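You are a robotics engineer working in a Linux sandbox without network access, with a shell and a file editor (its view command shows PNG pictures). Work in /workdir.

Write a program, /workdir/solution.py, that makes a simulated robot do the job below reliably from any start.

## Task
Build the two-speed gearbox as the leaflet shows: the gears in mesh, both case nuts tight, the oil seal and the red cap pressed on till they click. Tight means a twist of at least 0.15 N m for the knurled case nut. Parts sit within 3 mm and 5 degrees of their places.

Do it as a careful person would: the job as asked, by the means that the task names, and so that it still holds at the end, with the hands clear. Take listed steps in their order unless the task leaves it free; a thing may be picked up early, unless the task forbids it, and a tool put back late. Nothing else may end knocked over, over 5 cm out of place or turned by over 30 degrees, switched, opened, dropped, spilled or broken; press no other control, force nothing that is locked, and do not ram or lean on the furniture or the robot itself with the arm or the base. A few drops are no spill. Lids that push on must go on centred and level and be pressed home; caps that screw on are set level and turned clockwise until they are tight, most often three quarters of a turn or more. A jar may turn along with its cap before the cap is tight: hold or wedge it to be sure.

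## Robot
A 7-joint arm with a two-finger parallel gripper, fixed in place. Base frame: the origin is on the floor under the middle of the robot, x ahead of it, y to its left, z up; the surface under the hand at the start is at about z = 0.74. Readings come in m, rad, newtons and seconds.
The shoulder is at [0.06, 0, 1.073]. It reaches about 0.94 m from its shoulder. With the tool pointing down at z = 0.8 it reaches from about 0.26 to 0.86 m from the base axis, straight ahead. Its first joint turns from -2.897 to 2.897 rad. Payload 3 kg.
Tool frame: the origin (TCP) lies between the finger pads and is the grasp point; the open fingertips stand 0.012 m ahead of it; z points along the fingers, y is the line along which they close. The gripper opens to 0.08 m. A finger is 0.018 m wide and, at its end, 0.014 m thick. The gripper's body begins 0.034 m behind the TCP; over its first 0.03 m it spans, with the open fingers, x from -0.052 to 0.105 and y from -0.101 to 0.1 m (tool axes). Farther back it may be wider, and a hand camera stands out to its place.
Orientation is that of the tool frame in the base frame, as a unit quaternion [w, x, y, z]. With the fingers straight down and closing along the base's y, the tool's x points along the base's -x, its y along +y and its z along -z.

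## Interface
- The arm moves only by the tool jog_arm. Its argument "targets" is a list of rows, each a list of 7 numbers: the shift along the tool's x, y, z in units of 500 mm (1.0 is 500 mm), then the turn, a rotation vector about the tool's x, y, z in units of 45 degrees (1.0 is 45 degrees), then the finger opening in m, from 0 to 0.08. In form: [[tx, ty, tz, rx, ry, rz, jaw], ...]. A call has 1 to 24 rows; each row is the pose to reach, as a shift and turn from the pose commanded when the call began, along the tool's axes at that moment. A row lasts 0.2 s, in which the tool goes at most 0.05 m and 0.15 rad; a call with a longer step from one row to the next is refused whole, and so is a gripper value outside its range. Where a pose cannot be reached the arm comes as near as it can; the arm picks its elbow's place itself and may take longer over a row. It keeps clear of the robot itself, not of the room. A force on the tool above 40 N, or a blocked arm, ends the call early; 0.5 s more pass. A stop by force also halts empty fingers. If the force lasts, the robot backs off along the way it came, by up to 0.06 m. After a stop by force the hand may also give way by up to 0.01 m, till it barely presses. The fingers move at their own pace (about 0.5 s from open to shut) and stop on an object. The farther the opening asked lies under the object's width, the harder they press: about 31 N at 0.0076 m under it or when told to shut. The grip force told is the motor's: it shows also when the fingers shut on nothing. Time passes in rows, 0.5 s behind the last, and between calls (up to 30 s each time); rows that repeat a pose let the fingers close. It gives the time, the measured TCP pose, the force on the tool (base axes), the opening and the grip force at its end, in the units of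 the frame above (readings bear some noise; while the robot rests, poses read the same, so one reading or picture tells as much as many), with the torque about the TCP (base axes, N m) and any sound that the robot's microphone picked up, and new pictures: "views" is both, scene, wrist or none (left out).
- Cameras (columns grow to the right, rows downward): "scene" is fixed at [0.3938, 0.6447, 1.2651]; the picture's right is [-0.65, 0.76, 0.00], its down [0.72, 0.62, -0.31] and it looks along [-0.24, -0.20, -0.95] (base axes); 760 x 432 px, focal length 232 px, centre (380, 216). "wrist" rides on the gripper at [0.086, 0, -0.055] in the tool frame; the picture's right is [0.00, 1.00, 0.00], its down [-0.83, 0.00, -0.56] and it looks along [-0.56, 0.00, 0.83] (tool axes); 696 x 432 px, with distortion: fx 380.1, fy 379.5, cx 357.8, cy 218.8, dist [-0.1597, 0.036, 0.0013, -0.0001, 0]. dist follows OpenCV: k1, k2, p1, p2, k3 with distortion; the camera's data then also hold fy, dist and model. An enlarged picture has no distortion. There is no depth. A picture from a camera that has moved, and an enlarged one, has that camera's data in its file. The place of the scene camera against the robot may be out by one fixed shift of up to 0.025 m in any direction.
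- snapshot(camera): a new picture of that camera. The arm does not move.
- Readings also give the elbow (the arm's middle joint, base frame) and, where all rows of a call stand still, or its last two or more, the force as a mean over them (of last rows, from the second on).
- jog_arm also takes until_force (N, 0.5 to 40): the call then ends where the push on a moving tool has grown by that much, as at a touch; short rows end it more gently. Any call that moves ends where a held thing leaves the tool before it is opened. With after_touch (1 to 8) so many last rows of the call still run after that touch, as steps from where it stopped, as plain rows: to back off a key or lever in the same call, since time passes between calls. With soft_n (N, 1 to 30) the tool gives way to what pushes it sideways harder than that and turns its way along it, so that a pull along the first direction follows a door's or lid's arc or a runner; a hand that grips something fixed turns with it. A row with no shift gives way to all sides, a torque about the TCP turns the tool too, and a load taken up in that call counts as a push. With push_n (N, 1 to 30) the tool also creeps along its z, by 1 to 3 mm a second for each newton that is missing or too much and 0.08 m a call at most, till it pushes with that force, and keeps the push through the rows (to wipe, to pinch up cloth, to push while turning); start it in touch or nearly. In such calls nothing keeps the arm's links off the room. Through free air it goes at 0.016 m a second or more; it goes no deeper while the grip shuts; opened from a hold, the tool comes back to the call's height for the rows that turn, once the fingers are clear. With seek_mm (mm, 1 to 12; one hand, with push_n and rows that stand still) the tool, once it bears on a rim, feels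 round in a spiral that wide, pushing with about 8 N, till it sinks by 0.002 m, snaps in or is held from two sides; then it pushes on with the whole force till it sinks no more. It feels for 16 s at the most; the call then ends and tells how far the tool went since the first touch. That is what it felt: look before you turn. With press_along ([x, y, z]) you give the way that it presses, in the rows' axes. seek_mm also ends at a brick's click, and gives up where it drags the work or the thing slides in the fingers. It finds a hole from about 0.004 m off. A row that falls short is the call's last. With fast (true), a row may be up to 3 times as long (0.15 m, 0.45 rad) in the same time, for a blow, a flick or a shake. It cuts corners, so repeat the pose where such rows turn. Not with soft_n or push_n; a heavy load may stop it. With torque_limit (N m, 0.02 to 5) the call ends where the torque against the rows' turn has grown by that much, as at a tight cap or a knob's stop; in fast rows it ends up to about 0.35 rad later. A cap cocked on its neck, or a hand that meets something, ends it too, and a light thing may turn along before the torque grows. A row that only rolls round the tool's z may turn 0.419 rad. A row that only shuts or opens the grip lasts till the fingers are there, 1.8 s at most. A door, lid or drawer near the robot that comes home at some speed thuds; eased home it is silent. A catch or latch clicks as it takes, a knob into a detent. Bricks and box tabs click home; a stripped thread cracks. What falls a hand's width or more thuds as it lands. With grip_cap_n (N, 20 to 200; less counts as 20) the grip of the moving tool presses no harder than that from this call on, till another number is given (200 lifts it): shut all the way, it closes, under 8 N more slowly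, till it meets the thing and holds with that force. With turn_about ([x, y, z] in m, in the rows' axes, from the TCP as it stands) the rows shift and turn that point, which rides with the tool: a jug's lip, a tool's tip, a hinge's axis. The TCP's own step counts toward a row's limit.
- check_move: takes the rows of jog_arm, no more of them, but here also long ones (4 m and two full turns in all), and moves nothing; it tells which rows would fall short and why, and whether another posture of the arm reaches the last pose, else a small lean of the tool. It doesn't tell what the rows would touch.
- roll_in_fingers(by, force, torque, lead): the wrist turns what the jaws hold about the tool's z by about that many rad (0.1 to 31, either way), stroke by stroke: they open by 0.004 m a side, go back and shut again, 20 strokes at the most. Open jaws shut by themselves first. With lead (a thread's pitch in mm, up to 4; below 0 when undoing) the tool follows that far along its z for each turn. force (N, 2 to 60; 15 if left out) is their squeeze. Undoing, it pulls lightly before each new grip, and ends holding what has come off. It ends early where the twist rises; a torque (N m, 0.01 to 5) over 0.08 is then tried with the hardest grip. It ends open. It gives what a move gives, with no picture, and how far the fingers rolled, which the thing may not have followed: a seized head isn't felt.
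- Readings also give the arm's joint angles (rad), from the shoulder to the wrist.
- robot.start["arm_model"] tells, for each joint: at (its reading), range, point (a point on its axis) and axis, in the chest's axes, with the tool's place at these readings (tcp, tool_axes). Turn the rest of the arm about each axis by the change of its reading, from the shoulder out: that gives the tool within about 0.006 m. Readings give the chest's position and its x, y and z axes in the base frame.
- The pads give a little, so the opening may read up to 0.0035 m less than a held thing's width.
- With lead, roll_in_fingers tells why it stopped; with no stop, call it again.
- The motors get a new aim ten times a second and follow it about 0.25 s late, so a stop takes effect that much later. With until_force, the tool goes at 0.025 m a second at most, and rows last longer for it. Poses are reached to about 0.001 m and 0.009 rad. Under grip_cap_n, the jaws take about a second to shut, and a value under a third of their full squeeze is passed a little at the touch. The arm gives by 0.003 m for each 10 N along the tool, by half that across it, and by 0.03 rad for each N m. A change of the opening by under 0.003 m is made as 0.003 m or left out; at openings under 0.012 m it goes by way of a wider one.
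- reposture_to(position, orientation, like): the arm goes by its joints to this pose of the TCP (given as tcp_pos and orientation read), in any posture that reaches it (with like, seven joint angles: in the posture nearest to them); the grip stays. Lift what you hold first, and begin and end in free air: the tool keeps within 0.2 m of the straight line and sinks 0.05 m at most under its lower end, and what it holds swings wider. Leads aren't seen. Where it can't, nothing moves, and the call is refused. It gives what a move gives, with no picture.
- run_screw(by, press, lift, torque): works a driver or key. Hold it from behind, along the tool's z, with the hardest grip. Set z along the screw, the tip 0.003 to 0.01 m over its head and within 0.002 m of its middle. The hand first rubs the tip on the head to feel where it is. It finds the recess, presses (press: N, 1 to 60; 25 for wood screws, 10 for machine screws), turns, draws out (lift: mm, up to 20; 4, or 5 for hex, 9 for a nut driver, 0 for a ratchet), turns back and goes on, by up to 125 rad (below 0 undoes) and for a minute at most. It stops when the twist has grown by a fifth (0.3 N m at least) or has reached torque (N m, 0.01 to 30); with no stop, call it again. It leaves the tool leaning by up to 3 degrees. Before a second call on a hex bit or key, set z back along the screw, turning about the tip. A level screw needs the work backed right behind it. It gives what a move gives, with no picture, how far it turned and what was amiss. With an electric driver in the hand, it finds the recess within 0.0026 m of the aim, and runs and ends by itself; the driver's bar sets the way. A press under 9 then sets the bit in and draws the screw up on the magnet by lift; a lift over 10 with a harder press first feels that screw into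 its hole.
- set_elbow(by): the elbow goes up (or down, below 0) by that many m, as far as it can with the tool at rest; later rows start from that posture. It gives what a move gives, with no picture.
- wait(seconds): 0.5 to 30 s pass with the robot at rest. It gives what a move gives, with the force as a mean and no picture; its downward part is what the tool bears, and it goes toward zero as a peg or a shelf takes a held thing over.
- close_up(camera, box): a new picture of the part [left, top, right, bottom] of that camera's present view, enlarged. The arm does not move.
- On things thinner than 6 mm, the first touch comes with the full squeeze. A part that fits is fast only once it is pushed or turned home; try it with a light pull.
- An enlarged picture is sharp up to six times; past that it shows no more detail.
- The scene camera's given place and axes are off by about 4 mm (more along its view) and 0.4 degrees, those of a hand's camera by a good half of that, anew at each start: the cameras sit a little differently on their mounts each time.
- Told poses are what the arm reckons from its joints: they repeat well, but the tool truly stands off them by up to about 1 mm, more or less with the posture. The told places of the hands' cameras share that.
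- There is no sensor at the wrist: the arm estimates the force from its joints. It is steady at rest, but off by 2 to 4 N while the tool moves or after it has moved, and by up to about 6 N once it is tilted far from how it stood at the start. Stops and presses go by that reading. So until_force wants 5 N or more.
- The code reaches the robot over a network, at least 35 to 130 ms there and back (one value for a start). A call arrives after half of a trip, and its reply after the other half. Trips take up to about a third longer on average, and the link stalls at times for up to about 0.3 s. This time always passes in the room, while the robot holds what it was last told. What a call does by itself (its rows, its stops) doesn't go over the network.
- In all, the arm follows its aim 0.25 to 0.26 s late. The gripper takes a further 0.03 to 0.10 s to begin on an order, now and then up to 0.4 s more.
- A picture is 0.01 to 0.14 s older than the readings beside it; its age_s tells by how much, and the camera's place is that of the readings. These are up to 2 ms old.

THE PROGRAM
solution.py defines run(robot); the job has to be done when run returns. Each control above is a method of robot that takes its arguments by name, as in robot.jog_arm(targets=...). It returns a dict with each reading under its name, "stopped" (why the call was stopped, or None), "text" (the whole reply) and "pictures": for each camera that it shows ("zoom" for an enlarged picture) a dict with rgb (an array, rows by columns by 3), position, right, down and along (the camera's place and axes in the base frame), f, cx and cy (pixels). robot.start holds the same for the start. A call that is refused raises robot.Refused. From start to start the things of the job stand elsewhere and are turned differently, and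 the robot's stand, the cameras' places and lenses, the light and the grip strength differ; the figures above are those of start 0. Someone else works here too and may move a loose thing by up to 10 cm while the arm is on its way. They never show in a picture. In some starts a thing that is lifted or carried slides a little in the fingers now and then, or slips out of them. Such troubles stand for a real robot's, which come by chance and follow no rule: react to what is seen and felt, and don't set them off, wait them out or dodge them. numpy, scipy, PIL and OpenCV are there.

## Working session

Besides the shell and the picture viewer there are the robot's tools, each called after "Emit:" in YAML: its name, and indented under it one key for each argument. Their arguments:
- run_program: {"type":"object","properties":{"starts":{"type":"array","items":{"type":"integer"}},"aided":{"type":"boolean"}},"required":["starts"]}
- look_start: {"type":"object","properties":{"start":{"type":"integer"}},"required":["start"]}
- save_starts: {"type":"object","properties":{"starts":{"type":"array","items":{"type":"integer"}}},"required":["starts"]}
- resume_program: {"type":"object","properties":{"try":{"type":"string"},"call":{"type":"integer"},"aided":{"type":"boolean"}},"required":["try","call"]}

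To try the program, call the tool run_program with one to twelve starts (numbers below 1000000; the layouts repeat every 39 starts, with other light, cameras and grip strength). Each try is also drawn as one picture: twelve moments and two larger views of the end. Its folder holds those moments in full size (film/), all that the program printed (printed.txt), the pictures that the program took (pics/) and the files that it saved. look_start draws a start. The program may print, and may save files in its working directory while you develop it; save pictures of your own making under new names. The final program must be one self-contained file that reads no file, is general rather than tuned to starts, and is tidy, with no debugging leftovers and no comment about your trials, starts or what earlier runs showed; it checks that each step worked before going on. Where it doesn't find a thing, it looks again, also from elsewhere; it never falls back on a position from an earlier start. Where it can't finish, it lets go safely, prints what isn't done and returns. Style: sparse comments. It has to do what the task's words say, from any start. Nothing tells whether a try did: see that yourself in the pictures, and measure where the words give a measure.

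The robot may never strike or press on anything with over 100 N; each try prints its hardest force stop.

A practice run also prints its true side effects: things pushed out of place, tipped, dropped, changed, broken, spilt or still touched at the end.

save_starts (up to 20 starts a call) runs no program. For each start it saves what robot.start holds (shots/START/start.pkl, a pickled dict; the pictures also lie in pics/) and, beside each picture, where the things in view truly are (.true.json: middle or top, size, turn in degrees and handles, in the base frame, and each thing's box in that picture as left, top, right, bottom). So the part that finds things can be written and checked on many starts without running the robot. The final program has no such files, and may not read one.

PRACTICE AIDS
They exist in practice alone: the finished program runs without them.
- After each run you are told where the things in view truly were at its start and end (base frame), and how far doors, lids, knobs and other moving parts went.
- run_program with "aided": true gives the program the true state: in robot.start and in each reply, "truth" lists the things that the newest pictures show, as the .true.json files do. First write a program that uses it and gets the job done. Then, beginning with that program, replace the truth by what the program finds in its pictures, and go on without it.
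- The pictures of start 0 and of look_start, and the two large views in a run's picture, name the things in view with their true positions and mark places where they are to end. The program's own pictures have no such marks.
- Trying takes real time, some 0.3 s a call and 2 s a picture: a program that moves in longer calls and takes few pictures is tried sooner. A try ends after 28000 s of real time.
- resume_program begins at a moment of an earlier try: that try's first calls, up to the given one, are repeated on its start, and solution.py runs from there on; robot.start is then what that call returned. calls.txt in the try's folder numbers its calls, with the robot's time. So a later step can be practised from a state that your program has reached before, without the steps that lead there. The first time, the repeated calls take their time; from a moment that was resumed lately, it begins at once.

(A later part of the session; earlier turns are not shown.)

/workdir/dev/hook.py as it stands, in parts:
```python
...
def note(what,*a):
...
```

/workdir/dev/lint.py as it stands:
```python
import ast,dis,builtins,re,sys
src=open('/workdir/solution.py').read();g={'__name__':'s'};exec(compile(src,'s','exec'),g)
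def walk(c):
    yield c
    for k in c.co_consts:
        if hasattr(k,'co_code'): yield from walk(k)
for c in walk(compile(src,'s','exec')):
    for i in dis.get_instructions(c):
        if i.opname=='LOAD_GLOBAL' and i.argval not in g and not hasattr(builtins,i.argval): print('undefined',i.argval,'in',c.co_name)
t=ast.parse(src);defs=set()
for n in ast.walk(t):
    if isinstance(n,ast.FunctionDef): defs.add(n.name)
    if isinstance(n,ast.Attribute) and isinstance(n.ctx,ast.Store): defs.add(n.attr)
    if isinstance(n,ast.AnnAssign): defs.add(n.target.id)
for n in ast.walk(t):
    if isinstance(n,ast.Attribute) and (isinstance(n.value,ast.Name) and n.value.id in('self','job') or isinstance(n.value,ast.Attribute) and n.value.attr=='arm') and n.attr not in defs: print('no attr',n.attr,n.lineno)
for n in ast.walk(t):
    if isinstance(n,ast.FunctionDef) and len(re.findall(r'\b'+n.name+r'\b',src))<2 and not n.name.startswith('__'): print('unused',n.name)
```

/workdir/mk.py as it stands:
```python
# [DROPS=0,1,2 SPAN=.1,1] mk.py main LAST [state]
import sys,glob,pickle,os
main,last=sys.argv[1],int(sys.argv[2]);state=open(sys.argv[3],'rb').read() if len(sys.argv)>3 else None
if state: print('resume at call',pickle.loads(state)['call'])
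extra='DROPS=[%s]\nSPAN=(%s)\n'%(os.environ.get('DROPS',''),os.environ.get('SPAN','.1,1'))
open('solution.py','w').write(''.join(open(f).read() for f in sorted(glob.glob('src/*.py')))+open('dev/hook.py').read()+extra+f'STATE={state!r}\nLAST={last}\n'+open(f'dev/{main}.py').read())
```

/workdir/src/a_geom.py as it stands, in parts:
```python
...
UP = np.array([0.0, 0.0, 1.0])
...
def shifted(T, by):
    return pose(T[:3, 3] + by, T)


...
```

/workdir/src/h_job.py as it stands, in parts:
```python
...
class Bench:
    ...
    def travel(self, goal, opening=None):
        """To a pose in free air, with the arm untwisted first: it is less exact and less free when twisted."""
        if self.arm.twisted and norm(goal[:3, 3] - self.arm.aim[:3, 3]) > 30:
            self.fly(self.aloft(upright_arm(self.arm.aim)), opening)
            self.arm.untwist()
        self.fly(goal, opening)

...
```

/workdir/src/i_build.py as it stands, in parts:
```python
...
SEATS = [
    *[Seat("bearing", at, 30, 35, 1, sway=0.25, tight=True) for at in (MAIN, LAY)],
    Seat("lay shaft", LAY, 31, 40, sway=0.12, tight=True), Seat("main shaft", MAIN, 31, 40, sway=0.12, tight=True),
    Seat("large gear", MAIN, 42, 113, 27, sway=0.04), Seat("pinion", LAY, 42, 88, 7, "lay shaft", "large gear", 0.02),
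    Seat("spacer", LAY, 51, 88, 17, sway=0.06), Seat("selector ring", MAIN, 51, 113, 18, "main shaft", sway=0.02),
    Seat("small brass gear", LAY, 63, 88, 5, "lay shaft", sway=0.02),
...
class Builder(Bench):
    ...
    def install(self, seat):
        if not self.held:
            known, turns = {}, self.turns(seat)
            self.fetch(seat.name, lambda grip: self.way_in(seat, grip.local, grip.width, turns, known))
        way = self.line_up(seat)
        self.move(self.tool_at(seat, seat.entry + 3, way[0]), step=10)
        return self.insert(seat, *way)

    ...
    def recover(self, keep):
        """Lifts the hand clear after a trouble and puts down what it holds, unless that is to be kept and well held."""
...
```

```bash
cd /workdir; cat src/g_plan.py src/h_job.py
```

```text
# ---------------------------------------------------------------- room for the hand

@functools.cache
def hand_boxes(opening):
    """The hand as boxes in the tool frame: their low and high corners, and points all over them."""
    half = opening / 2
    finger = [((-9, half, -2), (9, half + 14.5, TIP)), ((-10, half + 1, -14), (10, half + 20, -2)), ((-10.5, half + 2, -34), (10.5, half + 27, -14))]
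    boxes = finger + [((a[0], -b[1], a[2]), (b[0], -a[1], b[2])) for a, b in finger] + [
        ((-19, -101, -100), (19, 101, -34)), ((-52, -22, -100), (-19, 22, -45.5)), ((19, -17, -100), (70, 17, -68)),
        ((70, -17, -100), (102.7, 17, -57)), ((84, -17, -57), (95, 17, -50)), ((-55, -55, -260), (55, 55, -100))]
    low, high = np.array(boxes, float).transpose(1, 0, 2)
    shares = np.array(list(itertools.product((0, 0.5, 1), (0, 0.5, 1), (0, 1))))
    return low, high, (low[:, None] + shares * (high - low)[:, None]).reshape(-1, 3)


def clearance(tool, opening, things, most=6.0):
    """The least gap between the hand and the things, up to most."""
    low, high, corners = hand_boxes(round(opening))
    for thing in things:
        relative = inv(tool) @ thing.pose
        middle = apply(relative, thing.shape.middle)
        if thing.name != "leaflet" and np.maximum(low - middle, middle - high).max(1).min() > thing.shape.extent + most:
            continue
        if thing.shape.solid(apply(inv(relative), corners), -12.0 if thing.name == "leaflet" else 0.0).any():
            return -1.0
        points = apply(relative, thing.shape.skin)
        points = points[(points[:, 2] < TIP + most) & (np.abs(points[:, :2]).max(1) < 110), None]
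        most = np.maximum(low - points, points - high).max(-1).min(initial=most)
    return most


def headroom(tool, opening, boards):
    """The height of the hand's lowest point over the table or a board."""
    corners = apply(tool, hand_boxes(round(opening))[2])
    return float((corners[:, 2] - ground(boards, corners, 1.5)).min())


@dataclass
class Grip:
    """A tool pose in a part's frame, with the width held and the opening on the way there."""
    local: np.ndarray
    width: float
    opening: float
    cost: float


def bearing_length(local, kind, at):
    """How much of the part's side lies on the finger pads."""
    heights = np.linspace(*kind.span, 41)
    line = apply(inv(local), np.c_[np.tile(at, (41, 1)), heights])
    return np.ptp(heights) * np.mean((np.abs(line[:, 0]) < 8.8) & (line[:, 2] < TIP - 0.3) & (line[:, 2] > -7))


def grips_on(part, boards, pitches, heights):
    """Grips that the arm reaches; pitches are against the part's axis. Where there is little to hold, the fingertips touch the ground."""
    kind = KINDS[part.name]
    for (at, yaw, width), pitch, height in itertools.product(kind.grips, pitches, heights):
        tool = part.pose @ hand((*at, height), yaw, pitch)
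        if tool[2, 2] > -0.55 or abs(tool[2, 1]) > 0.45 or not reachable(tool):
            continue
        room = headroom(tool, width + 8, boards)
        for floor_gap in (1.1, 0.0):
            lift = max(0.0, floor_gap - room)
            local = inv(part.pose) @ shifted(tool, lift * UP)
            length = bearing_length(local, kind, at)
            if length >= 5 or room > 1.1:
                break
        if length >= min(3.2, 0.6 * np.ptp(kind.span)) and abs(apply(inv(local), (*at, height))[1]) < 1.2:
            yield Grip(local, width, width, 0.15 * lift + 3 * abs(tool[2, 1]) + 4 / min(length, 8))


def with_opening(grip, part, things, boards):
    """The grip with the widest opening that is clear on the way down, or None."""
    tool = part.pose @ grip.local
    floor_gap = min(1.1, headroom(tool, grip.width + 8, boards))
    for spare in (12, 8, 5):
        opening = min(80.0, grip.width + spare)
        gap = min(clearance(tool @ pose((0, 0, -back)), opening, things) for back in (0, 25))
        if gap > 1.0 and headroom(tool, opening, boards) > floor_gap - 0.5 and clearance(tool, opening, [part]) > 0.3:
            return Grip(grip.local, grip.width, opening, grip.cost + 0.25 * (6 - gap) + 0.06 * (12 - spare))
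    return None


# ---------------------------------------------------------------- handling things

HOVER = 72.0
OVER_ALL = TABLE + 130


class Bench:
    """What the robot knows of the bench, and how it looks at, fetches and puts down the parts there."""

    def __init__(self, robot):
        self.robot, self.arm = robot, Arm(robot)
        self.frame = self.leaflet = self.case = self.held = self.grip = None
        self.boards, self.loose, self.fitted, self.disproved, self.unreached = [], [], [], [], []
        self.wanted = [name for name, kind in KINDS.items() for _ in range(kind.count)]
        self.last_seen, self.chance, self.daring = {}, np.random.default_rng(0), 0.0

    def gearbox(self):
        return [self.case] + [Thing(part.name, self.case.pose @ part.pose) for part in self.fitted] if self.case else []

    def things(self, but=None):
        return [thing for thing in self.boards + [self.leaflet] + self.gearbox() + self.loose if thing and thing is not but]

    def carried(self, tool=None):
        return Thing(self.held.name, (self.arm.tool if tool is None else tool) @ self.held.pose)

    def missing(self):
        """The wanted parts whose whereabouts are unknown."""
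        names = list(self.wanted)
        for part in self.loose + [self.held] * bool(self.held):
            names.remove(part.name)
        return names

    def forget(self, place, radius):
        for part in [part for part in self.loose if norm((part.middle - place)[:2]) <= radius]:
            self.loose.remove(part)
            self.last_seen[part.name] = part.middle

    # ---- moving

    def move(self, *poses, **options):
        if not self.arm.follow(list(poses), **options):
            self.unreached += [] if self.arm.dropped else [poses[-1]]
            raise Trouble(self.arm.reply["stopped"] or "a pose is out of reach")

    def aloft(self, T):
        """A tool pose, raised if need be so that the hand and its load pass over what may stand there."""
        points = apply(T, hand_boxes(80)[2])
        points = np.vstack([points, self.carried(T).skin]) if self.held else points
        tops = [BOARD + 10 + SHAPES[name].height for name in self.missing()] + [part.skin[:, 2].max() for part in self.loose]
        away = np.linalg.norm(points[:, :2] - self.case.pose[:2, 3], axis=1) if self.case else np.zeros(len(points))
        level = np.interp(away, (85, 150), (OVER_ALL, 14 + max(tops + [BOARD + 25])))
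        return shifted(T, max(0.0, (level - points[:, 2]).max()) * UP)

    def travel(self, goal, opening=None):
        """To a pose in free air, with the arm untwisted first: it is less exact and less free when twisted."""
        if self.arm.twisted and norm(goal[:3, 3] - self.arm.aim[:3, 3]) > 30:
            self.fly(self.aloft(upright_arm(self.arm.aim)), opening)
            self.arm.untwist()
        self.fly(goal, opening)

    def fly(self, goal, opening):
        """Over everything on the way."""
        start = self.arm.aim
        close = norm(goal[:2, 3] - start[:2, 3]) < 20 and norm(rotvec(inv(start) @ goal)) < 0.3
        if opening is not None and opening != self.arm.jaw:
            if self.aloft(start)[2, 3] > start[2, 3] + 1:
                self.move(self.aloft(start), rest=0)
            start, self.arm.jaw = self.arm.aim, opening
        if close:
            return self.move(goal, step=30)
        step = 34.0 if self.held else 46.0
        way, inner = [], min(390.0, *(norm((T[:3, 3] - SHOULDER)[:2]) for T in (start, goal)))
        for T in sweep(start, goal, step - 4):
            T = self.aloft(shifted(T, max(0.0, inner - norm((T[:3, 3] - SHOULDER)[:2])) * direction(azimuth(T[:3, 3]))))
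            while self.leaflet and way and clearance(T, 80, [self.leaflet]) < 0:
                T = shifted(T, 10 * self.leaflet.pose[:3, 2])
            way.append(T)
        self.move(*way, goal, step=step)

    def viewpoint(self, point, distance, slant, yaw=None):
        """A reachable, clear pose that looks at a point, about as asked."""
        options, roll = [], wrist_roll(self.arm.aim)
        for turn, lean in itertools.product(np.arange(24) * PI / 12, np.arange(0, 1.2, 0.1)):
            T = aimed_at(point, distance, turn, lean)
            if reachable(T, 695):
                effort = 0.2 * abs(wrist_roll(T) - roll) if yaw is None else abs(wrap(turn - yaw))
                options.append((3 * abs(lean - slant) + effort + self.doubt(T), T))
        for _, T in sorted(options, key=lambda option: option[0]):
            if clearance(T, 80, self.things(), 12) >= 12:
                return T
        raise Trouble("there is no place to look from")

    def doubt(self, T):
        """A cost for poses like those that the arm has failed to get to."""
        return sum(3.0 for U in self.unreached if norm(T[:3, 3] - U[:3, 3]) < 100 and norm(rotvec(inv(T) @ U)) < 0.35)

    # ---- looking

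    def picture(self, point=None, half=0.0):
        """An enlarged wrist picture that shows half millimetres to each side of a point; the whole view without one."""
        box = [0, 0, 696, 432]
        if point is not None:
            x, y, z = apply(inv(self.arm.tool @ CAMERA @ View.mount), point)
            centre = np.array([x, y]) / z
            centre = (358, 219) + 380 * centre * (1 - 0.16 * min(centre @ centre, 1) + 0.036 * min(centre @ centre, 1) ** 2)
            size = np.array([696, 432]) * np.clip(2 * 380 * half / z / 432, 1 / 6, 1)
            corner = np.clip(centre - size / 2, 0, (696, 432) - size)
            box = [int(v) for v in np.r_[corner, corner + size]]
        return View(self.robot.close_up(camera="wrist", box=box)["pictures"]["zoom"], self.arm.tool, self.arm.width)

    def look_round(self):
        """Finds the boards, the leaflet and the case, and learns where the camera sits on the hand."""
        green, places = plan_view([View(self.robot.start["pictures"]["scene"])], lambda view: view.tint("table"), TABLE)
        toward = azimuth(np.median(places[green > 0.6], 0) if (green > 0.6).any() else self.arm.tool[:3, 3])
        toward += 0.2 * self.daring * self.chance.uniform(-1, 1)
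        views, bench = [], None
        for turns in ((0.35, -0.35), (0.0,), (-0.8, 0.8)):
            for turn in turns:
                self.travel(hand(SHOULDER + 450 * direction(toward + turn) + 127 * UP, toward + turn + PI, 0.22))
                views.append(self.picture())
            if bench := read_bench(views):
                break
        else:
            raise Trouble("the bench is not to be seen")
        self.frame, self.boards, self.leaflet, near = bench
        self.travel(self.viewpoint(near + 30 * UP, 330, 0.1, azimuth(near) + PI))
        self.case = Thing("case", find_case(self.picture(near + 30 * UP, 125), near))
        views, middle = [], self.case.middle
        for turn, slant, distance in ((-1.3, 0.7, 220), (0, 0.2, 250), (1.4, 0.75, 290), (3, 0.5, 230)):
            self.travel(self.viewpoint(middle, distance, slant, azimuth(middle) + PI + turn))
            views.append(self.picture(middle, 80))
        self.case.pose = calibrate(self.case.shape, self.case.pose, views)
        score = support(self.case.shape, self.case.pose, views)
        note("calibrated", score, View.mount)
        if score < 0.4:
            self.case, View.mount = None, np.eye(4)
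            raise Trouble("the case is not to be seen")
        views = self.survey(self.tiles(-60))
        for board in self.boards:
            board.pose = fit(SHAPES["board"], board.pose, views, (5, 3, 1.5), (3, 3, 0.3, 0.002, 0.002, 0.01))
        self.spot(views)

    def survey(self, places, slant=0.0):
        """Pictures from above of the places."""
        views = []
        for place in places:
            self.travel(self.viewpoint(place, 390, slant), 80)
            views.append(self.picture(place, 122))
        return views

    def tiles(self, margin):
        corners = np.vstack([apply(inv(self.frame) @ board.pose, board.shape.points) for board in self.boards])
        low, high = corners.min(0)[:2] - margin, corners.max(0)[:2] + margin
        columns, rows = (np.linspace(a, b, 2 + int((b - a) / 225)) for a, b in zip(low, high))
        return [apply(self.frame, (x, y, 5)) for k, x in enumerate(columns) for y in rows[::1 - 2 * (k % 2)]]

    def spot(self, views):
        """Adds the missing parts that the pictures seem to show on the bench to the loose ones, and returns them."""
        found = take_stock(views, self.missing(), self.boards, [self.leaflet, self.case] + self.loose, self.disproved)
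        note("spot", len(views), len(found), [(t.name, int(np.degrees(tilt(t.pose)))) for t in found if tilt(t.pose) > .05 or len(found) < 6], "missing", len(self.missing()) - len(found))
        self.loose += found
        return found

    def spot_on_gearbox(self, name):
        views, middle, side = [], self.case.middle, self.chance.uniform(-PI, PI)
        for turn, slant in ((0, 0.25), (PI, 0.25), (PI / 2, 0.6), (-PI / 2, 0.6)):
            self.travel(self.viewpoint(middle, 330, slant, side + turn), 80)
            views.append(self.picture(middle, 100))
        score, part = rummage(name, views, self.gearbox())
        note("rummage", name, score, views, part)
        self.loose += [part] * (score > LIKELY)
        return [part] * (score > LIKELY)

    def sightings(self, name):
        """Looks for a part ever more widely; yields what may be it."""
        rounds = [(places[k:k + 6], slant) for margin, slant in ((-60, 0.2), (40, 0.35), (130, 0.1))
                  for places in [self.tiles(margin)] for k in range(0, len(places), 6)]
        gearbox_after = [2, len(rounds)]
        if name in self.last_seen:
            near = np.r_[self.last_seen[name][:2], BOARD]
            rounds = [([near], 0.0), ([near + 110 * direction(k * PI / 2) for k in range(4)], 0.0)] + rounds
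            gearbox_after = [1] * (norm((near - self.case.middle)[:2]) < 170) + [4, len(rounds)]
        for number, (places, slant) in enumerate(rounds, 1):
            views = self.survey(places, slant)
            for _ in range(3):
                found = [part for part in self.spot(views) if part.name == name]
                yield from found
                if not found:
                    break
            if number in gearbox_after:
                yield from self.spot_on_gearbox(name)

    def find(self, name):
        """A loose part of that name; any that is missing is looked for."""
        before = dict(self.last_seen)
        for part in self.sightings(name) if name in self.missing() else ():
            self.travel(self.viewpoint(part.middle, 190, 0.3), 80)
            if not self.inspect(part):
                self.last_seen.update(before)
            elif name not in self.missing():
                break
        known = [part for part in self.loose if part.name == name]
        if not known:
< truncated lines 287-294 >
...Thing(part.name, fit(part.shape, part.pose, [view], (2, 1.5, 1, 0.7), (1.5, 1.5, 1, 0.05, 0.05, 0.1), blockers=self.gearbox()))
            score = presence(best, [view], self.gearbox()) - 0.1
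        else:
            score, best = recognise(part, view, self.boards, look_alikes(part.name, self.wanted))
        note("inspect", best.name, score, view, best)
        if score > LIKELY and best.name == part.name:
            part.pose = with_bore(best, view).pose
            return True
        self.disproved.append(part)
        self.forget(part.middle, 0)
        if best.name != part.name:
            for mistaken in [thing for thing in self.loose if thing.name == best.name]:
                self.forget(mistaken.middle, 0)
            self.loose.append(best)
        return False

    def holding(self):
        return not self.arm.dropped and abs(self.arm.width - self.grip.width + 1) < 4.5

    def inspect_held(self):
        """Measures how the part sits in the fingers."""
        name, shape = self.held.name, self.held.shape
        if not self.holding():
            raise Trouble(f"the {name} is not in the fingers")
        part = self.carried()
        view = self.picture(part.middle if shape.radius < 50 else None, shape.extent + 6)
        score, part = in_fingers(self.held, view)
        note("held", name, score, view, part, inv(self.held.pose) @ inv(view.tool) @ part.pose)
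        if score < 0.45:
            raise Trouble(f"the {name} sits badly in the fingers")
        self.held.pose = inv(view.tool) @ with_bore(part, view).pose

    # ---- taking and leaving

    def best_grip(self, part, grips, worth):
        """The best of the grips that is clear and of use; worth gives a grip's further cost and purpose, or None."""
        things, options = self.things(but=part), []
        roll, under = wrist_roll(self.arm.aim), apply(inv(self.arm.aim), part.middle)
        hovering = norm(under[:2]) < 15 + 1.2 * part.shape.radius * (part.shape.radius > 50) and under[2] < HOVER + 40
        for grip in grips:
            tool = part.pose @ grip.local
            grip.cost += 0.12 * abs(wrist_roll(tool) - roll) + self.doubt(tool)
            grip.cost += 1.5 * (norm(rotvec(inv(tool) @ self.arm.aim)) > 0.28) if hovering else self.daring * self.chance.random()
        for grip in sorted(grips, key=lambda grip: grip.cost):
            if options and grip.cost > min(option[0] for option in options):
                break
            if (grip := with_opening(grip, part, things, self.boards)) and (use := worth(grip)):
                options.append((grip.cost + use[0], grip, use[1]))
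        return min(options, key=lambda option: option[0])[1:] if options else None

    def straight_grip(self, part, worth):
        """The best grip along a part's axis."""
        heights = (KINDS[part.name].tip + TIP,)
        return self.best_grip(part, list(grips_on(part, self.boards, (0,), heights)), worth) if tilt(part.pose) < 0.8 else None

    def hover(self, part, grip):
        tool = part.pose @ grip.local
        back = HOVER - max(0.0, apply(inv(tool), part.middle)[2]) + (25 if part.shape.radius > 50 else 0)
        for T in (tool @ pose((0, 0, -back)), shifted(tool, back * UP)):
            if reachable(T, 712) and clearance(T, 80, self.things()) > 4:
                return T
        return self.aloft(tool)

    def approach(self, goal, force, step=4.0):
        """The last stretch to a pose, with the arm's slack taken out; it ends early at a touch."""
        way, lag = unit(goal[:3, 3] - self.arm.aim[:3, 3]), self.arm.lag
        return self.arm.follow([shifted(goal, lag - way * (lag @ way))], step, until_force=force, pressing=True)

    def clasp(self, part, grip):
        """Goes down round a part and shuts the fingers on it."""
        tool, self.arm.jaw = part.pose @ grip.local, grip.opening
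        self.move(tool @ pose((0, 0, -min(40.0, 14 + part.shape.height))), step=20)
        grounded = headroom(tool, grip.opening, self.boards) < 0.5
        if self.approach(shifted(tool, 3 * grounded * UP), 10) and grounded:
            self.approach(shifted(tool, -3 * UP), 6, 0.8)
        self.forget(part.middle, 0)
        if norm(self.arm.tool[:3, 3] - tool[:3, 3]) > 3.2:
            self.unreached.append(tool)
            self.forget(part.middle, 110)
            raise Trouble(f"the fingers met something over the {part.name}")
        self.arm.grip(0)
        self.held, self.grip = Thing(part.name, inv(self.arm.tool) @ part.pose), grip
        note("gripped", part.name, self.arm.width, grip.width, self.arm.reply["gripper_force"])
        if not self.holding():
            self.let_go(grip.opening)
            raise Trouble(f"the fingers missed the {part.name}")

    def let_go(self, opening):
        """Opens the fingers and draws them straight up."""
        self.arm.grip(opening)
        self.last_seen[self.held.name], self.held = self.carried().middle, None
        self.move(*(shifted(self.arm.aim, up * UP) for up in (4, 9, 15, 30, 49)), rest=0)

    def clear_spots(self, part):
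        """Level places with room for a part and the fingers, best first."""
        cells = apply(self.frame, [(x, y, 0) for x in range(-420, 421, 20) for y in range(-260, 141, 20)])
        reach = np.linalg.norm((cells - SHOULDER)[:, :2], axis=1)
        others = np.vstack([thing.skin[::3] for thing in self.things(but=part) if thing.name != "leaflet"])
        others = others[others[:, 2] > BOARD + 1]
        room = np.min([np.linalg.norm(cells[:, None, :2] - some[:, :2], axis=2).min(1) for some in np.array_split(others, 20)], 0)
        rim = np.max([150 - np.abs(apply(inv(board.pose), cells)[:, :2]).max(1) for board in self.boards], 0)
        size = part.shape.radius
        cost = (np.maximum(0, size + 55 - room) / 10 + np.abs(reach - 520) / 120 + np.maximum(0, size + 35 - rim) / 15
                + np.linalg.norm(cells - part.middle, axis=1) / 400 + self.daring * self.chance.random(len(cells)))
        good = np.flatnonzero((rim > 0.6 * size + 10) & (room > size + 8) & (reach > 370))
        return [np.r_[cells[k, :2], BOARD] for k in good[np.argsort(cost[good])][:60:6]]

    def way_down(self, part, local, opening, spots, lean):
        """Where the tool sets a held part down with its axis leaning so far, after the cost; None if nowhere."""
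        things = self.things(but=part)
        for number, spot in enumerate(spots):
            options = []
            for side, yaw in itertools.product((1, -1)[:1 + (lean > 0)], np.arange(16) * PI / 8):
                tool = hand(spot, yaw)
                held = tool @ inv(local)
                turn = rot(side * lean * tool[:3, 1]) @ between(held[:3, 2], UP)
                tool = pose(spot, turn @ tool[:3, :3])
                points = apply(tool @ inv(local), part.shape.points)
                tool = shifted(tool, spot - np.r_[points[:, :2].mean(0), points[:, 2].min()])
                if tool[2, 2] < -0.55 and reachable(tool, 690):
                    slant = rotvec(between(-UP, tool[:3, 2]))
                    inward = np.cross(UP, slant) @ direction(azimuth(spot))
                    options.append((norm(slant) - 0.5 * inward + 0.1 * abs(wrist_roll(tool) - np.mean(ROLL_RANGE)) + self.doubt(tool), tool))
            for cost, tool in sorted(options, key=lambda option: option[0]):
                low = headroom(tool, opening, self.boards)
                if low > -4 and clearance(shifted(tool, max(0, 1 - low) * UP), opening, things) > 3:
                    return cost + 0.1 * number + 0.5 * max(0, 1 - low), shifted(tool, max(0, 1 - low) * UP)
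            if not options:
                break
        return None

    def restage(self, part):
        """A grip that lets a part be set down in the open and more upright, with the spots and the lean for that."""
        kind, spots = KINDS[part.name], self.clear_spots(part)
        low, high = kind.span
        heights = np.linspace(low + 1, high - 1, 5) if tilt(part.pose) > 0.8 else TIP + np.linspace(min(kind.tip, low + 1.5), max(kind.tip, high - 4), 3)
        grips = list(grips_on(part, self.boards, np.radians(np.arange(-180, 180, 7.5)), heights))
        topples = np.arctan2(2 * SHAPES[part.name].pieces[0].size.max() - 2, part.shape.height)
        leans = [lean for lean in (0.0, 0.2, 0.4) if lean < max(0.01, topples - 0.45) and (lean == 0 or part.shape.radius < 50)]
        leans = [PI / 2] if tilt(part.pose) > 2.1 else leans
        known = {}

        def worth(grip):
            key = tuple(np.round(np.r_[inv(grip.local)[::2, 2] * 30, inv(grip.local)[::2, 3]]))
            if key not in known:
                ways = ((lean, self.way_down(part, grip.local, grip.opening, spots[:4], lean)) for lean in leans)
                known[key] = next(((way[0] + 3 * (lean % (PI / 2)), (spots, lean)) for lean, way in ways if way), None)
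            return known[key]

        for grip in grips:
            grip.cost += 1.5 * angle_between((part.pose @ grip.local)[:3, 2], -UP)
        return self.best_grip(part, grips, worth)

    def set_down(self, spots, lean):
        """Puts the held part on a clear spot."""
        part, opening = self.carried(), min(80.0, self.grip.width + 9)
        for looked in (False, True):
            way = self.way_down(part, inv(self.held.pose), opening, spots, lean)
            if way is None:
                raise Trouble(f"there is no way to set the {part.name} down")
            self.travel(shifted(way[1], 40 * UP))
            if not looked:
                spots = sorted(spots, key=lambda spot: norm(spot - self.carried().middle))
                self.inspect_held()
        self.move(shifted(way[1], 7 * UP), step=15)
        self.approach(shifted(way[1], -0.3 * UP), 6, 1.5)
        part = self.carried()
        note("set down", part.name, np.degrees(tilt(part.pose)), np.degrees(tilt(self.arm.tool @ FLIP)))
        self.let_go(opening)
        self.loose.append(part)

    def put_aside(self):
        """Lowers whatever the fingers hold onto a clear spot, by feel."""
        part = self.carried()
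        spot = self.clear_spots(part)[0]
        tool = hand(spot + (TIP + 2) * UP, azimuth(spot) + PI + 0.8)
        tool = shifted(tool, (spot - self.carried(tool).middle) * (1, 1, 0))
        self.travel(shifted(tool, min(90.0, 2 * part.shape.extent + 10) * UP))
        self.approach(tool, 6, 2.0)
        self.let_go(min(80.0, self.arm.width + 15))

    def nudge(self, part):
        """Pushes a part that offers no grip toward open ground, with the shut fingers."""
        skin, things, options = part.skin[::4], self.things(but=part), []
        around = np.vstack([thing.skin for thing in things if thing.name != "leaflet"])
        around = around[(around[:, 2] > skin[:, 2].min() + 3) & (np.linalg.norm(around - part.middle, axis=1) < 160)]
        around = KDTree(np.vstack([around, part.middle + 200])[:, :2])
        for angle in np.arange(16) * PI / 8:
            way, stroke = direction(angle), 30.0
            room = [around.query((skin + share * stroke * way)[:, :2])[0].min() for share in (0, 0.2, 0.5, 1)]
            if min(room[1:]) < min(room[0], 3) - 0.5:
                continue
            for yaw, lean in itertools.product(angle + np.arange(4) * PI / 2, (0, 0.3, 0.6)):
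                tool = pose(part.middle, rot(lean * direction(azimuth(part.middle) - PI / 2)) @ hand((0, 0, 0), yaw)[:3, :3])
                tips = apply(tool, [(x, y, TIP) for x in (-9, 9) for y in (-14.5, 14.5)])
                tool = shifted(tool, (part.middle - tips.mean(0)) - way * (np.ptp(tips @ way) / 2 + 2 - ((skin - part.middle) @ way).min()))
                path = [shifted(tool, share * (stroke + 2) * way) for share in (0, 0.5, 1)]
                lift = 1.2 - min(headroom(T, 0, self.boards) for T in path)
                path = [shifted(T, max(lift, -3) * UP) for T in path]
                touching = skin[:, 2].max() - apply(path[0], hand_boxes(0)[2])[:, 2].min()
                if touching > 2.5 and all(reachable(T) for T in path):
                    cost = lean - min(room[-1], 35) / 10 + abs(norm((path[-1][:3, 3] - SHOULDER)[:2]) - 520) / 60 + self.doubt(path[0])
                    options.append((cost + self.daring * self.chance.random(), path))
        for _, path in sorted(options, key=lambda option: option[0]):
            if clearance(path[0], 0, [part]) > 0.5 and min(clearance(T, 0, things) for T in path) > 1:
                note("nudge", part.name, np.round(path[-1][:3, 3] - path[0][:3, 3]))
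                self.travel(shifted(path[0], 40 * UP), 0)
                if self.approach(path[0], 8):
                    self.arm.follow(path[1:], 3, until_force=12)
                self.forget(part.middle, 0)
                self.last_seen[part.name] = part.middle + self.arm.aim[:3, 3] - path[0][:3, 3]
                return self.move(blend(self.arm.aim, path[0], 0.1), shifted(self.arm.aim, 45 * UP), step=10)
        raise Trouble(f"there is no grip on the {part.name}")

    def fetch(self, name, worth):
        """Takes a part along its axis with a grip that worth accepts, after setting it upright or in the open if need be."""
        part, seen = None, False
        for _ in range(14):
            if part not in self.loose:
                part, seen = self.find(name), False
            plan = self.straight_grip(part, worth)
            grip, staging = (plan[0], None) if plan else self.restage(part) or (None, None)
            if grip is None and seen:
                self.nudge(part)
                continue
            hover = self.hover(part, grip) if grip else self.viewpoint(part.middle, 190, 0.4)
            if not seen or norm(hover[:3, 3] - self.arm.aim[:3, 3]) > 8 or norm(rotvec(inv(hover) @ self.arm.aim)) > 0.3:
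                self.travel(hover, 80)
                seen = self.inspect(part)
                continue
            self.clasp(part, grip)
            self.move(shifted(self.arm.aim, 16 * UP), step=5, rest=0)
            if plan:
                return
            self.set_down(*staging)
            part, seen = self.loose[-1], False
        raise Trouble(f"the {name} could not be taken")

    def free_hand(self):
        """Lifts the hand clear after a trouble; what is caught on the gearbox is let go rather than pulled at."""
        self.arm.follow([self.arm.tool])
        if not self.held and self.arm.width > self.arm.jaw + 3:
            self.arm.grip(min(80.0, self.arm.width + 6))
        if self.held:
            low = self.aloft(self.arm.aim)[2, 3] > self.arm.aim[2, 3] + 25
            lost = self.arm.dropped or self.arm.width < 3 or (low and not self.holding())
            if lost or (low and not self.arm.follow([shifted(self.arm.aim, 25 * UP)], 2.5, until_force=12, pressing=True)):
                self.arm.follow([self.arm.tool])
                self.let_go(min(80.0, max(self.arm.width, self.grip.width * (self.arm.width > 3)) + 5))
        self.arm.follow([self.aloft(self.arm.aim)], 10)
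```

```bash
cd /workdir; cut -c1-260 runs/033_start1/lines.txt | tail -50
```

```text
rss 348
14 calibrated 0.66 -0.16 -1.39 6.04 | -0.0 0.1 -0.2
34 untwist [ 0.79  0.    0.    2.49 -0.16  0.08 -2.66] [ 0.42 -0.    0.31  2.44 -0.78  0.16 -2.19] [0.50933586 0.40500829 0.47481625]
46 spot 15 20 [('cover', 6), ('sprocket', 22), ('small brass gear', 25), ('selector ring', 29)] missing 0
48 inspect#0 cover 0.69 [290.4 790.2 771.2] tilt 6
51 gripped cover 33.70 34 30.70
55 held#1 cover 0.74 -6.45 0.23 -4.81 | 0.1 7.7 0.2
58 set down cover 0.09 14.75
63 inspect#2 cover 0.68 [614.6 205.2 772.7] tilt 0
66 gripped cover 33.70 34 30.30
69 held#3 cover 0.70 0.08 0.12 0.52 | 0.1 -0.1 -0.0
70 case#4  0.54 0.17 0.06 -0.12 | 0.0 0.0 -0.1
75 lower cover 43.70 44.60 [-0.2 -0.1  0. ] -0.10 -1.30 -0.30 33.70
79 case#5  0.70 -0.56 -0.14 0.05 | -0.0 0.0 0.0
80 fitted#6 cover 0.64 0.31 -0.16 44.38 | -0.1 -0.0 -0.1
82 inspect#7 nut 0.76 [186.1 700.6 755.4] tilt 0
85 gripped nut 21.10 22 30.20
87   [jog_arm] stopped in row 5: the held thing left the tool; the commanded pose is now the measured one | stopped in row 5: the held thing left the tool; the commanded pose is now the measured one
ine 2022, in run
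    seat=SEATS[15];job.install(seat);job.travel(shifted(arm.aim,20*UP),80)
                   ~~~~~~~~~~~^^^^^^
  File "solution.py", line 1836, in install
    way = self.line_up(seat)
  File "solution.py", line 1981, in line_up
    return super().line_up(seat)
           ~~~~~~~~~~~~~~~^^^^^^
  File "solution.py", line 1773, in line_up
    self.travel(self.tool_at(seat, over, way[1][0]))
    ~~~~~~~~~~~^^^^^^^^^^^^^^^^^^^^^^^^^^^^^^^^^^^^^
  File "solution.py", line 1217, in travel
    self.fly(goal, opening)
    ~~~~~~~~^^^^^^^^^^^^^^^
  File "solution.py", line 1236, in fly
    self.move(*way, goal, step=step)
    ~~~~~~~~~^^^^^^^^^^^^^^^^^^^^^^^
  File "solution.py", line 1201, in move
    raise Trouble(self.arm.reply["stopped"] or "a pose is out of reach")
<run_path>.Trouble: stopped in row 5: the held thing left the tool; the commanded pose is now the measured one
```

View /workdir/runs/033_start1/film.png

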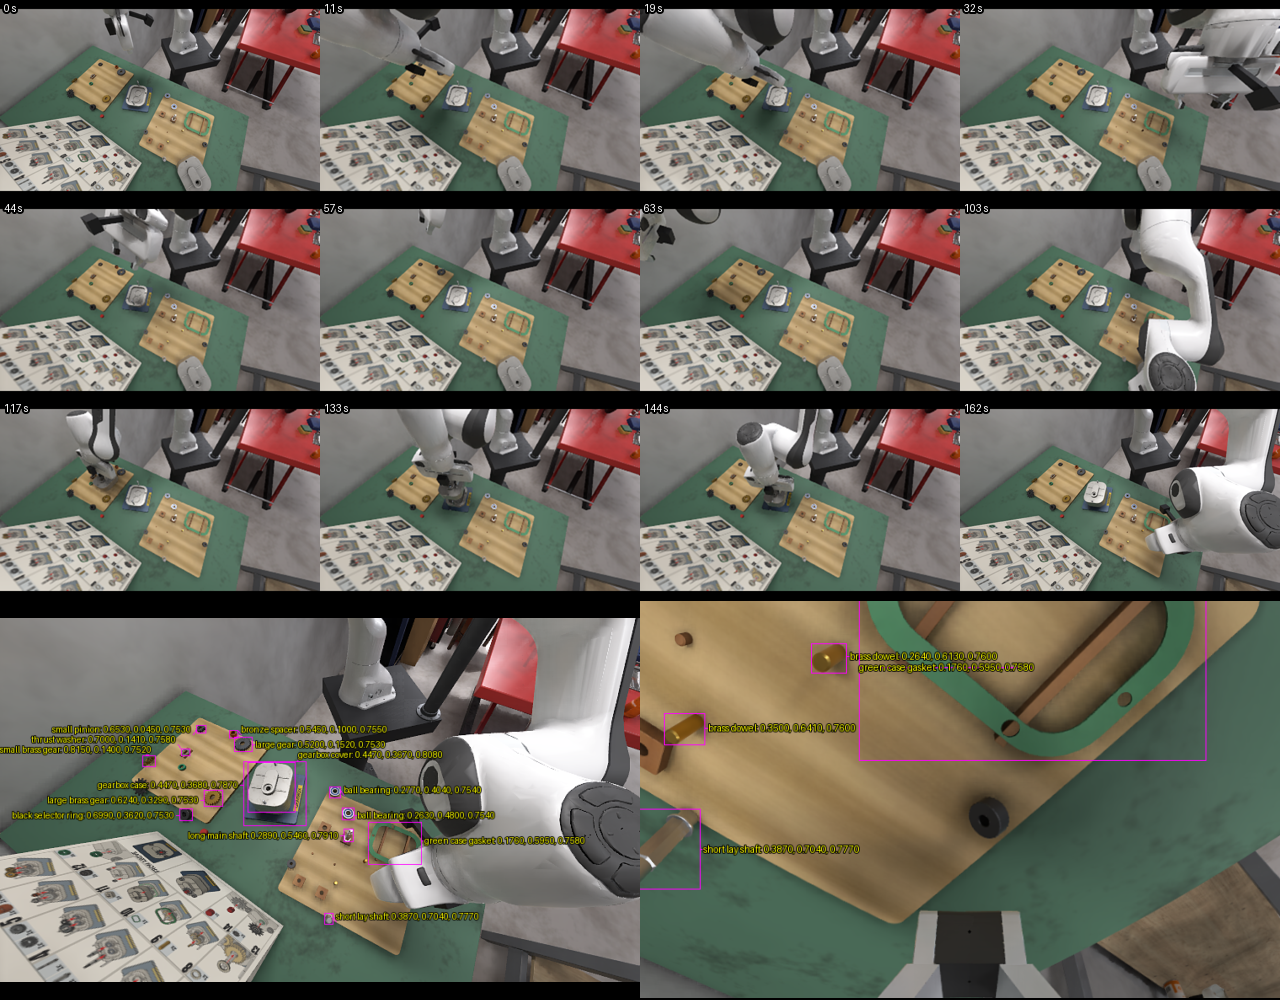

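```bash
cd /workdir; python3 - <<'E'
s=open('dev/nut.py').read()
s=s.replace("seat=SEATS[15];job.install(seat);job.travel(shifted(arm.aim,20*UP),80)","""seat=SEATS[15]
        for _ in range(6):
            try: job.install(seat);break
            except Trouble as t: note("TROUBLE",t);job.recover(keep=False)
        job.travel(shifted(arm.aim,20*UP),80)""")
open('dev/nut.py','w').write(s)
E
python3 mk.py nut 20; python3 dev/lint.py
```

```text
no attr NORMALS 129
unused run
unused withdraw
```

Emit:
run_program:
  starts: [1,3]
  aided: true

```text
start 1: the program ran to its end; ended at 492 s after 354 calls; force stops 0; side effects: none; picture: runs/034_start1/film.png
truly, at the start (base frame, m): gearbox case middle [0.447, 0.368, 0.787], turned -113.0 degrees; ball bearing middle [0.263, 0.48, 0.754], turned 171.0 degrees; ball bearing middle [0.277, 0.404, 0.754], turned -148.0 degrees; long main shaft middle [0.289, 0.546, 0.791], turned -41.0 degrees; short lay shaft middle [0.387, 0.704, 0.777], turned -83.0 degrees; large gear middle [0.52, 0.152, 0.753], turned -43.0 degrees; small pinion middle [0.653, 0.045, 0.753], turned -117.0 degrees; black selector ring middle [0.699, 0.362, 0.753], turned -98.0 degrees; bronze spacer middle [0.545, 0.1, 0.755], turned 141.0 degrees; large brass gear middle [0.624, 0.329, 0.753], turned -163.0 degrees; small brass gear middle [0.815, 0.14, 0.752], turned 4.0 degrees; thrust washer middle [0.7, 0.141, 0.758], turned -43.0 degrees; green case gasket middle [0.176, 0.595, 0.758], turned -41.0 degrees; gearbox cover middle [0.29, 0.79, 0.771], turned -78.0 degrees; chain sprocket middle [0.828, 0.235, 0.753], turned 136.0 degrees; knurled case nut middle [0.442, 0.57, 0.755], turned 138.0 degrees
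truly, at the end (base frame, m): gearbox case middle [0.447, 0.366, 0.787], turned -114.0 degrees; ball bearing middle [0.263, 0.48, 0.754], turned 171.0 degrees; ball bearing middle [0.277, 0.404, 0.754], turned -148.0 degrees; long main shaft middle [0.289, 0.546, 0.791], turned -41.0 degrees; short lay shaft middle [0.387, 0.704, 0.777], turned -83.0 degrees; small pinion middle [0.653, 0.045, 0.753], turned -117.0 degrees; black selector ring middle [0.699, 0.362, 0.753], turned -98.0 degrees; large brass gear middle [0.624, 0.329, 0.753], turned -163.0 degrees; small brass gear middle [0.815, 0.14, 0.752], turned 4.0 degrees; thrust washer middle [0.7, 0.141, 0.758], turned -43.0 degrees; green case gasket middle [0.176, 0.595, 0.758], turned -41.0 degrees; gearbox cover middle [0.447, 0.367, 0.808], turned -114.0 degrees; chain sprocket middle [0.828, 0.235, 0.753], turned 136.0 degrees; knurled case nut middle [0.442, 0.57, 0.755], turned 138.0 degrees; knurled case nut middle [0.424, 0.313, 0.827], turned 56.0 degrees; green oil seal middle [0.711, 0.196, 0.753], turned -125.0 degrees
299 [{'centre': [0.447, 0.366, 0.787], 'yaw': -114.0, 'tilt': 0, 'foot_top_z': [0.74, 0.835]}]

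start 3: the program ran to its end; ended at 497 s after 343 calls; force stops 0; side effects: none; picture: runs/034_start3/film.png
truly, at the start (base frame, m): gearbox case middle [0.169, 0.594, 0.787], turned 0.0 degrees; ball bearing middle [0.022, 0.456, 0.753], turned 135.0 degrees; ball bearing middle [-0.056, 0.557, 0.754], turned 117.0 degrees; long main shaft middle [-0.086, 0.47, 0.791], turned -10.0 degrees; short lay shaft middle [0.011, 0.567, 0.777], turned 70.0 degrees; large gear middle [0.357, 0.395, 0.753], turned -23.0 degrees; small pinion middle [0.468, 0.376, 0.753], turned 33.0 degrees; black selector ring middle [0.573, 0.519, 0.755], turned 26.0 degrees; bronze spacer middle [0.489, 0.494, 0.755], turned 132.0 degrees; large brass gear middle [0.52, 0.586, 0.753], turned -127.0 degrees; small brass gear middle [0.526, 0.437, 0.753], turned 27.0 degrees; thrust washer middle [0.527, 0.523, 0.758], turned 4.0 degrees; brass dowel middle [0.024, 0.637, 0.76], turned -87.0 degrees; green case gasket middle [-0.208, 0.454, 0.758], turned -10.0 degrees; gearbox cover middle [-0.229, 0.606, 0.773], turned -135.0 degrees; chain sprocket middle [0.338, 0.601, 0.753], turned 16.0 degrees
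truly, at the end (base frame, m): gearbox case middle [0.17, 0.594, 0.787], turned -1.0 degrees; ball bearing middle [0.022, 0.456, 0.753], turned 135.0 degrees; ball bearing middle [-0.056, 0.557, 0.754], turned 117.0 degrees; large gear middle [0.357, 0.395, 0.753], turned -23.0 degrees; small pinion middle [0.468, 0.376, 0.753], turned 33.0 degrees; black selector ring middle [0.573, 0.519, 0.755], turned 26.0 degrees; bronze spacer middle [0.489, 0.494, 0.755], turned 132.0 degrees; large brass gear middle [0.52, 0.586, 0.753], turned -127.0 degrees; small brass gear middle [0.526, 0.437, 0.753], turned 27.0 degrees; thrust washer middle [0.527, 0.523, 0.758], turned 4.0 degrees; brass dowel middle [-0.108, 0.658, 0.76], turned 11.0 degrees; green case gasket middle [-0.208, 0.454, 0.758], turned -10.0 degrees; gearbox cover middle [0.17, 0.594, 0.808], turned -1.0 degrees; chain sprocket middle [0.338, 0.601, 0.753], turned 16.0 degrees; knurled case nut middle [0.014, 0.388, 0.75], turned 71.0 degrees; knurled case nut middle [0.228, 0.593, 0.827], turned 79.0 degrees
288 [{'centre': [0.17, 0.594, 0.787], 'yaw': -1.0, 'tilt': 0, 'foot_top_z': [0.74, 0.835]}]
```

```bash
cd /workdir; for s in 1 3; do echo == $s; sed -n '/free fwd/,$p' runs/034_start$s/lines.txt | grep -v "\[jog_arm\]" | sed -e "s/\[{'centre.*835\]}\]//; s/np.float64//g" | cut -c1-330; done
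```

```text
== 1
114 free fwd 0.12 0.14 0.14 0.11 0.28 0.16 0.21 0.12 0.16 0.31 0.16 0.19 0.23 0.17 0.16 0.25
114 wait 0.25 0.26 0.24 0.25 0.24 0.24 0.23 0.23
130 free back 0.23 0.10 0.14 0.17 0.06 0.12 0.02 0.04 0.03 0.13 0.19 0.07 0.01 0.01 0.04 0.10
130 wait 0.09 0.09 0.09 0.09 0.09 0.09 0.08 0.09
132 s 0 (True, 1.51, 0.19) 
134 s 1 (True, 1.5, 0.05) 
136 s 2 (True, 1.51, 0.0) 
138 s 3 (False, 1.09, 0.06) 
140 s 4 (True, 1.51, 0.08) 
142 s 5 (True, 1.5, -0.07) 
144 s 6 (True, 1.51, 0.12) 
146 s 7 (True, 1.5, 0.06) 
148 s 8 (True, 1.51, 0.07) 
150 s 9 (True, 1.5, 0.1) 
152 s 10 (True, 1.5, 0.12) 
154 s 11 (True, 1.51, 0.16) 
156 s 12 (True, 1.51, 0.1) 
158 s 13 (True, 1.51, 0.11) 
160 s 14 (True, 1.51, 0.04) 
162 s 15 (True, 1.51, 0.12) 
164 s 16 (True, 1.51, 0.09) 
166 s 17 (True, 1.51, 0.05) 
168 s 18 (True, 1.51, -0.03) 
170 s 19 (True, 1.51, 0.18) 
172 s 20 (True, 1.51, 0.05) 
174 s 21 (True, 1.51, 0.21) 
176 s 22 (True, 1.51, 0.14) 
178 s 23 (True, 1.51, 0.06) 
180 s 24 (True, 1.51, 0.07) 
182 s 25 (True, 1.5, 0.05) 
184 s 26 (True, 1.51, 0.05) 
186 s 27 (True, 1.51, 0.16) 
188 s 28 (True, 1.5, 0.09) 
190 s 29 (True, 1.5, 0.1) 
192 s 30 (True, 1.51, 0.16) 
194 s 31 (True, 1.51, 0.16) 
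202 lim 0.15 [(False, 0.2, 0.22), (False, 0.25, 0.23), (False, 0.15, 0.11), (False, 0.22, 0.11)]
210 lim 0.20 [(False, 0.31, 0.17), (True, 1.51, 0.22), (False, 0.25, 0.08), (False, 0.24, 0.24)]
218 lim 0.25 [(False, 0.29, 0.04), (False, 0.24, 0.16), (False, 0.66, 0.05), (False, 0.22, 0.2)]
226 lim 0.30 [(False, 0.27, 0.19), (True, 1.5, 0.12), (True, 1.5, 0.29), (False, 0.28, 0.23)]
234 lim 0.40 [(True, 1.51, 0.09), (True, 1.51, 0.19), (True, 1.51, 0.11), (True, 1.51, 0.11)]
234  
258 tight fwd 0.20 0.22 0.19 0.08 0.20 0.13 0.18 0.08 0.29 0.17 0.24 0.30 0.25 0.21 0.35 0.24 0.26 0.30 0.29 0.32 0.38 0.26 0.33 0.45
258 wait 0.33 0.40 0.36 0.25 0.33 0.36 0.33 0.25
258  30.20
298 tight back 0.19 0.17 0.10 0.08 0.04 0.04 0.06 0.04 0.13 0.05 0.01 0.05 0.08 0.14 0.12 0.06 0.16 0.00 0.02 0.13 0.12 0.07 0.09 0.11 0.04 0.04 -0.03 0.04 -0.02 0.00 0.00 0.02 0.00 -0.11 -0.11 -0.17 -0.12 -0.12 -0.11 -0.18
298 wait -0.06 -0.09 0.03 -0.01 -0.02 0.00 -0.04 0.01
299  
== 3
103 free fwd 0.04 0.17 0.13 0.10 0.09 0.18 0.23 0.23 0.20 -0.01 0.01 0.10 0.14 -0.02 0.02 0.04
103 wait 0.01 0.03 0.03 0.04 0.03 0.02 0.03 0.02
119 free back 0.01 0.15 0.12 0.09 0.11 0.05 -0.10 0.12 0.04 0.07 -0.02 0.06 0.01 0.09 0.13 0.06
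119 wait 0.07 0.06 0.04 0.07 0.05 0.07 0.06 0.06
121 s 0 (True, 1.5, -0.06) 
123 s 1 (True, 1.5, 0.0) 
125 s 2 (False, 0.19, 0.07) 
127 s 3 (True, 1.5, 0.02) 
129 s 4 (True, 1.51, 0.03) 
131 s 5 (True, 1.5, -0.07) 
133 s 6 (True, 1.5, 0.02) 
135 s 7 (True, 1.51, -0.1) 
137 s 8 (True, 1.5, 0.03) 
139 s 9 (False, 0.37, -0.03) 
141 s 10 (True, 1.51, -0.09) 
143 s 11 (True, 1.52, -0.04) 
145 s 12 (False, 1.16, -0.03) 
147 s 13 (True, 1.5, -0.03) 
149 s 14 (True, 1.51, 0.11) 
151 s 15 (True, 1.5, 0.01) 
153 s 16 (True, 1.51, -0.04) 
155 s 17 (True, 1.51, -0.02) 
157 s 18 (True, 1.51, 0.08) 
159 s 19 (True, 1.51, 0.04) 
161 s 20 (True, 1.51, 0.0) 
163 s 21 (True, 1.51, 0.12) 
165 s 22 (True, 1.51, -0.04) 
167 s 23 (True, 1.51, -0.07) 
169 s 24 (True, 1.5, 0.0) 
171 s 25 (True, 1.51, -0.09) 
173 s 26 (True, 1.5, -0.03) 
175 s 27 (True, 1.51, -0.05) 
177 s 28 (True, 1.51, 0.0) 
179 s 29 (True, 1.51, 0.08) 
181 s 30 (True, 1.5, 0.02) 
183 s 31 (True, 1.51, -0.08) 
191 lim 0.15 [(False, 0.1, 0.11), (False, 0.78, 0.17), (True, 1.5, 0.06), (False, 0.06, -0.13)]
199 lim 0.20 [(False, 0.13, 0.06), (False, 0.26, 0.18), (False, 0.22, 0.16), (False, 0.22, -0.11)]
207 lim 0.25 [(False, 0.2, -0.05), (False, 0.18, -0.01), (False, 0.2, 0.28), (True, 1.5, 0.24)]
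215 lim 0.30 [(False, 0.24, 0.07), (False, 0.24, -0.11), (False, 0.33, 0.18), (False, 0.24, 0.02)]
223 lim 0.40 [(True, 1.5, 0.26), (True, 1.5, -0.03), (True, 1.5, 0.05), (True, 1.5, -0.03)]
223  
247 tight fwd 0.32 0.24 0.02 -0.08 -0.08 -0.11 0.03 0.11 0.04 0.08 0.23 0.27 0.25 0.23 0.21 0.11 0.14 0.09 0.16 0.02 0.12 -0.06 0.09 0.04
247 wait -0.05 -0.08 -0.04 -0.11 -0.06 -0.14 -0.12 -0.07
247  36.70
287 tight back -0.16 -0.22 -0.22 -0.11 -0.09 -0.13 -0.02 0.06 0.01 -0.01 -0.04 -0.07 -0.09 0.01 -0.10 -0.11 0.03 0.14 0.09 0.02 0.09 -0.05 0.02 -0.06 -0.09 -0.13 -0.22 -0.13 -0.29 -0.17 -0.25 -0.20 -0.22 -0.16 -0.15 -0.10 -0.17 -0.21 -0.13 -0.22
287 wait -0.19 -0.11 -0.01 -0.01 0.00 -0.02 -0.03 -0.01
288  
```

```bash
cd /workdir; for s in 1 3; do echo == $s; sed -n '/free fwd/,$p' runs/034_start$s/lines.txt | grep "centre" | cut -c1-230 | sed -n '1p;8p;16p;20,30p'; grep "jog_arm" runs/034_start$s/lines.txt | tail -3|cut -c1-250; done; grep -n "torque\|twist" runs/034_start1/calls.txt | tail -3 | cut -c1-400
```

```text
== 1
132 s 0 (True, 1.51, 0.19) [{'centre': [0.447, 0.367, 0.787], 'yaw': -113.0, 'tilt': 0, 'foot_top_z': [0.74, 0.835]}]
170 s 19 (True, 1.51, 0.18) [{'centre': [0.447, 0.367, 0.787], 'yaw': -113.0, 'tilt': 0, 'foot_top_z': [0.74, 0.835]}]
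186 s 27 (True, 1.51, 0.16) [{'centre': [0.446, 0.367, 0.787], 'yaw': -114.0, 'tilt': 0, 'foot_top_z': [0.74, 0.835]}]
194 s 31 (True, 1.51, 0.16) [{'centre': [0.446, 0.367, 0.787], 'yaw': -114.0, 'tilt': 0, 'foot_top_z': [0.74, 0.835]}]
234 [{'centre': [0.447, 0.366, 0.787], 'yaw': -114.0, 'tilt': 0, 'foot_top_z': [0.74, 0.835]}] 
258 [{'centre': [0.447, 0.366, 0.787], 'yaw': -114.0, 'tilt': 0, 'foot_top_z': [0.74, 0.835]}] 30.20
299 [{'centre': [0.447, 0.366, 0.787], 'yaw': -114.0, 'tilt': 0, 'foot_top_z': [0.74, 0.835]}] 
217   [jog_arm] stopped in row 3: the torque grew by the amount asked; the commanded pose is now the measured one
219   [jog_arm] stopped in row 4: the torque grew by the amount asked; the commanded pose is now the measured one
225   [jog_arm] stopped in row 4: the torque grew by the amount asked; the commanded pose is now the measured one
== 3
121 s 0 (True, 1.5, -0.06) [{'centre': [0.169, 0.594, 0.787], 'yaw': 0.0, 'tilt': 0, 'foot_top_z': [0.74, 0.835]}]
159 s 19 (True, 1.51, 0.04) [{'centre': [0.17, 0.594, 0.787], 'yaw': -1.0, 'tilt': 0, 'foot_top_z': [0.74, 0.835]}]
175 s 27 (True, 1.51, -0.05) [{'centre': [0.17, 0.594, 0.787], 'yaw': -1.0, 'tilt': 0, 'foot_top_z': [0.74, 0.835]}]
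183 s 31 (True, 1.51, -0.08) [{'centre': [0.17, 0.594, 0.787], 'yaw': -1.0, 'tilt': 0, 'foot_top_z': [0.74, 0.835]}]
223 [{'centre': [0.17, 0.594, 0.787], 'yaw': -1.0, 'tilt': 0, 'foot_top_z': [0.74, 0.835]}] 
247 [{'centre': [0.17, 0.594, 0.787], 'yaw': -1.0, 'tilt': 0, 'foot_top_z': [0.74, 0.835]}] 36.70
288 [{'centre': [0.17, 0.594, 0.787], 'yaw': -1.0, 'tilt': 0, 'foot_top_z': [0.74, 0.835]}] 
210   [jog_arm] stopped in row 3: the torque grew by the amount asked; the commanded pose is now the measured one
212   [jog_arm] stopped in row 4: the torque grew by the amount asked; the commanded pose is now the measured one
214   [jog_arm] stopped in row 3: the torque grew by the amount asked; the commanded pose is now the measured one
```

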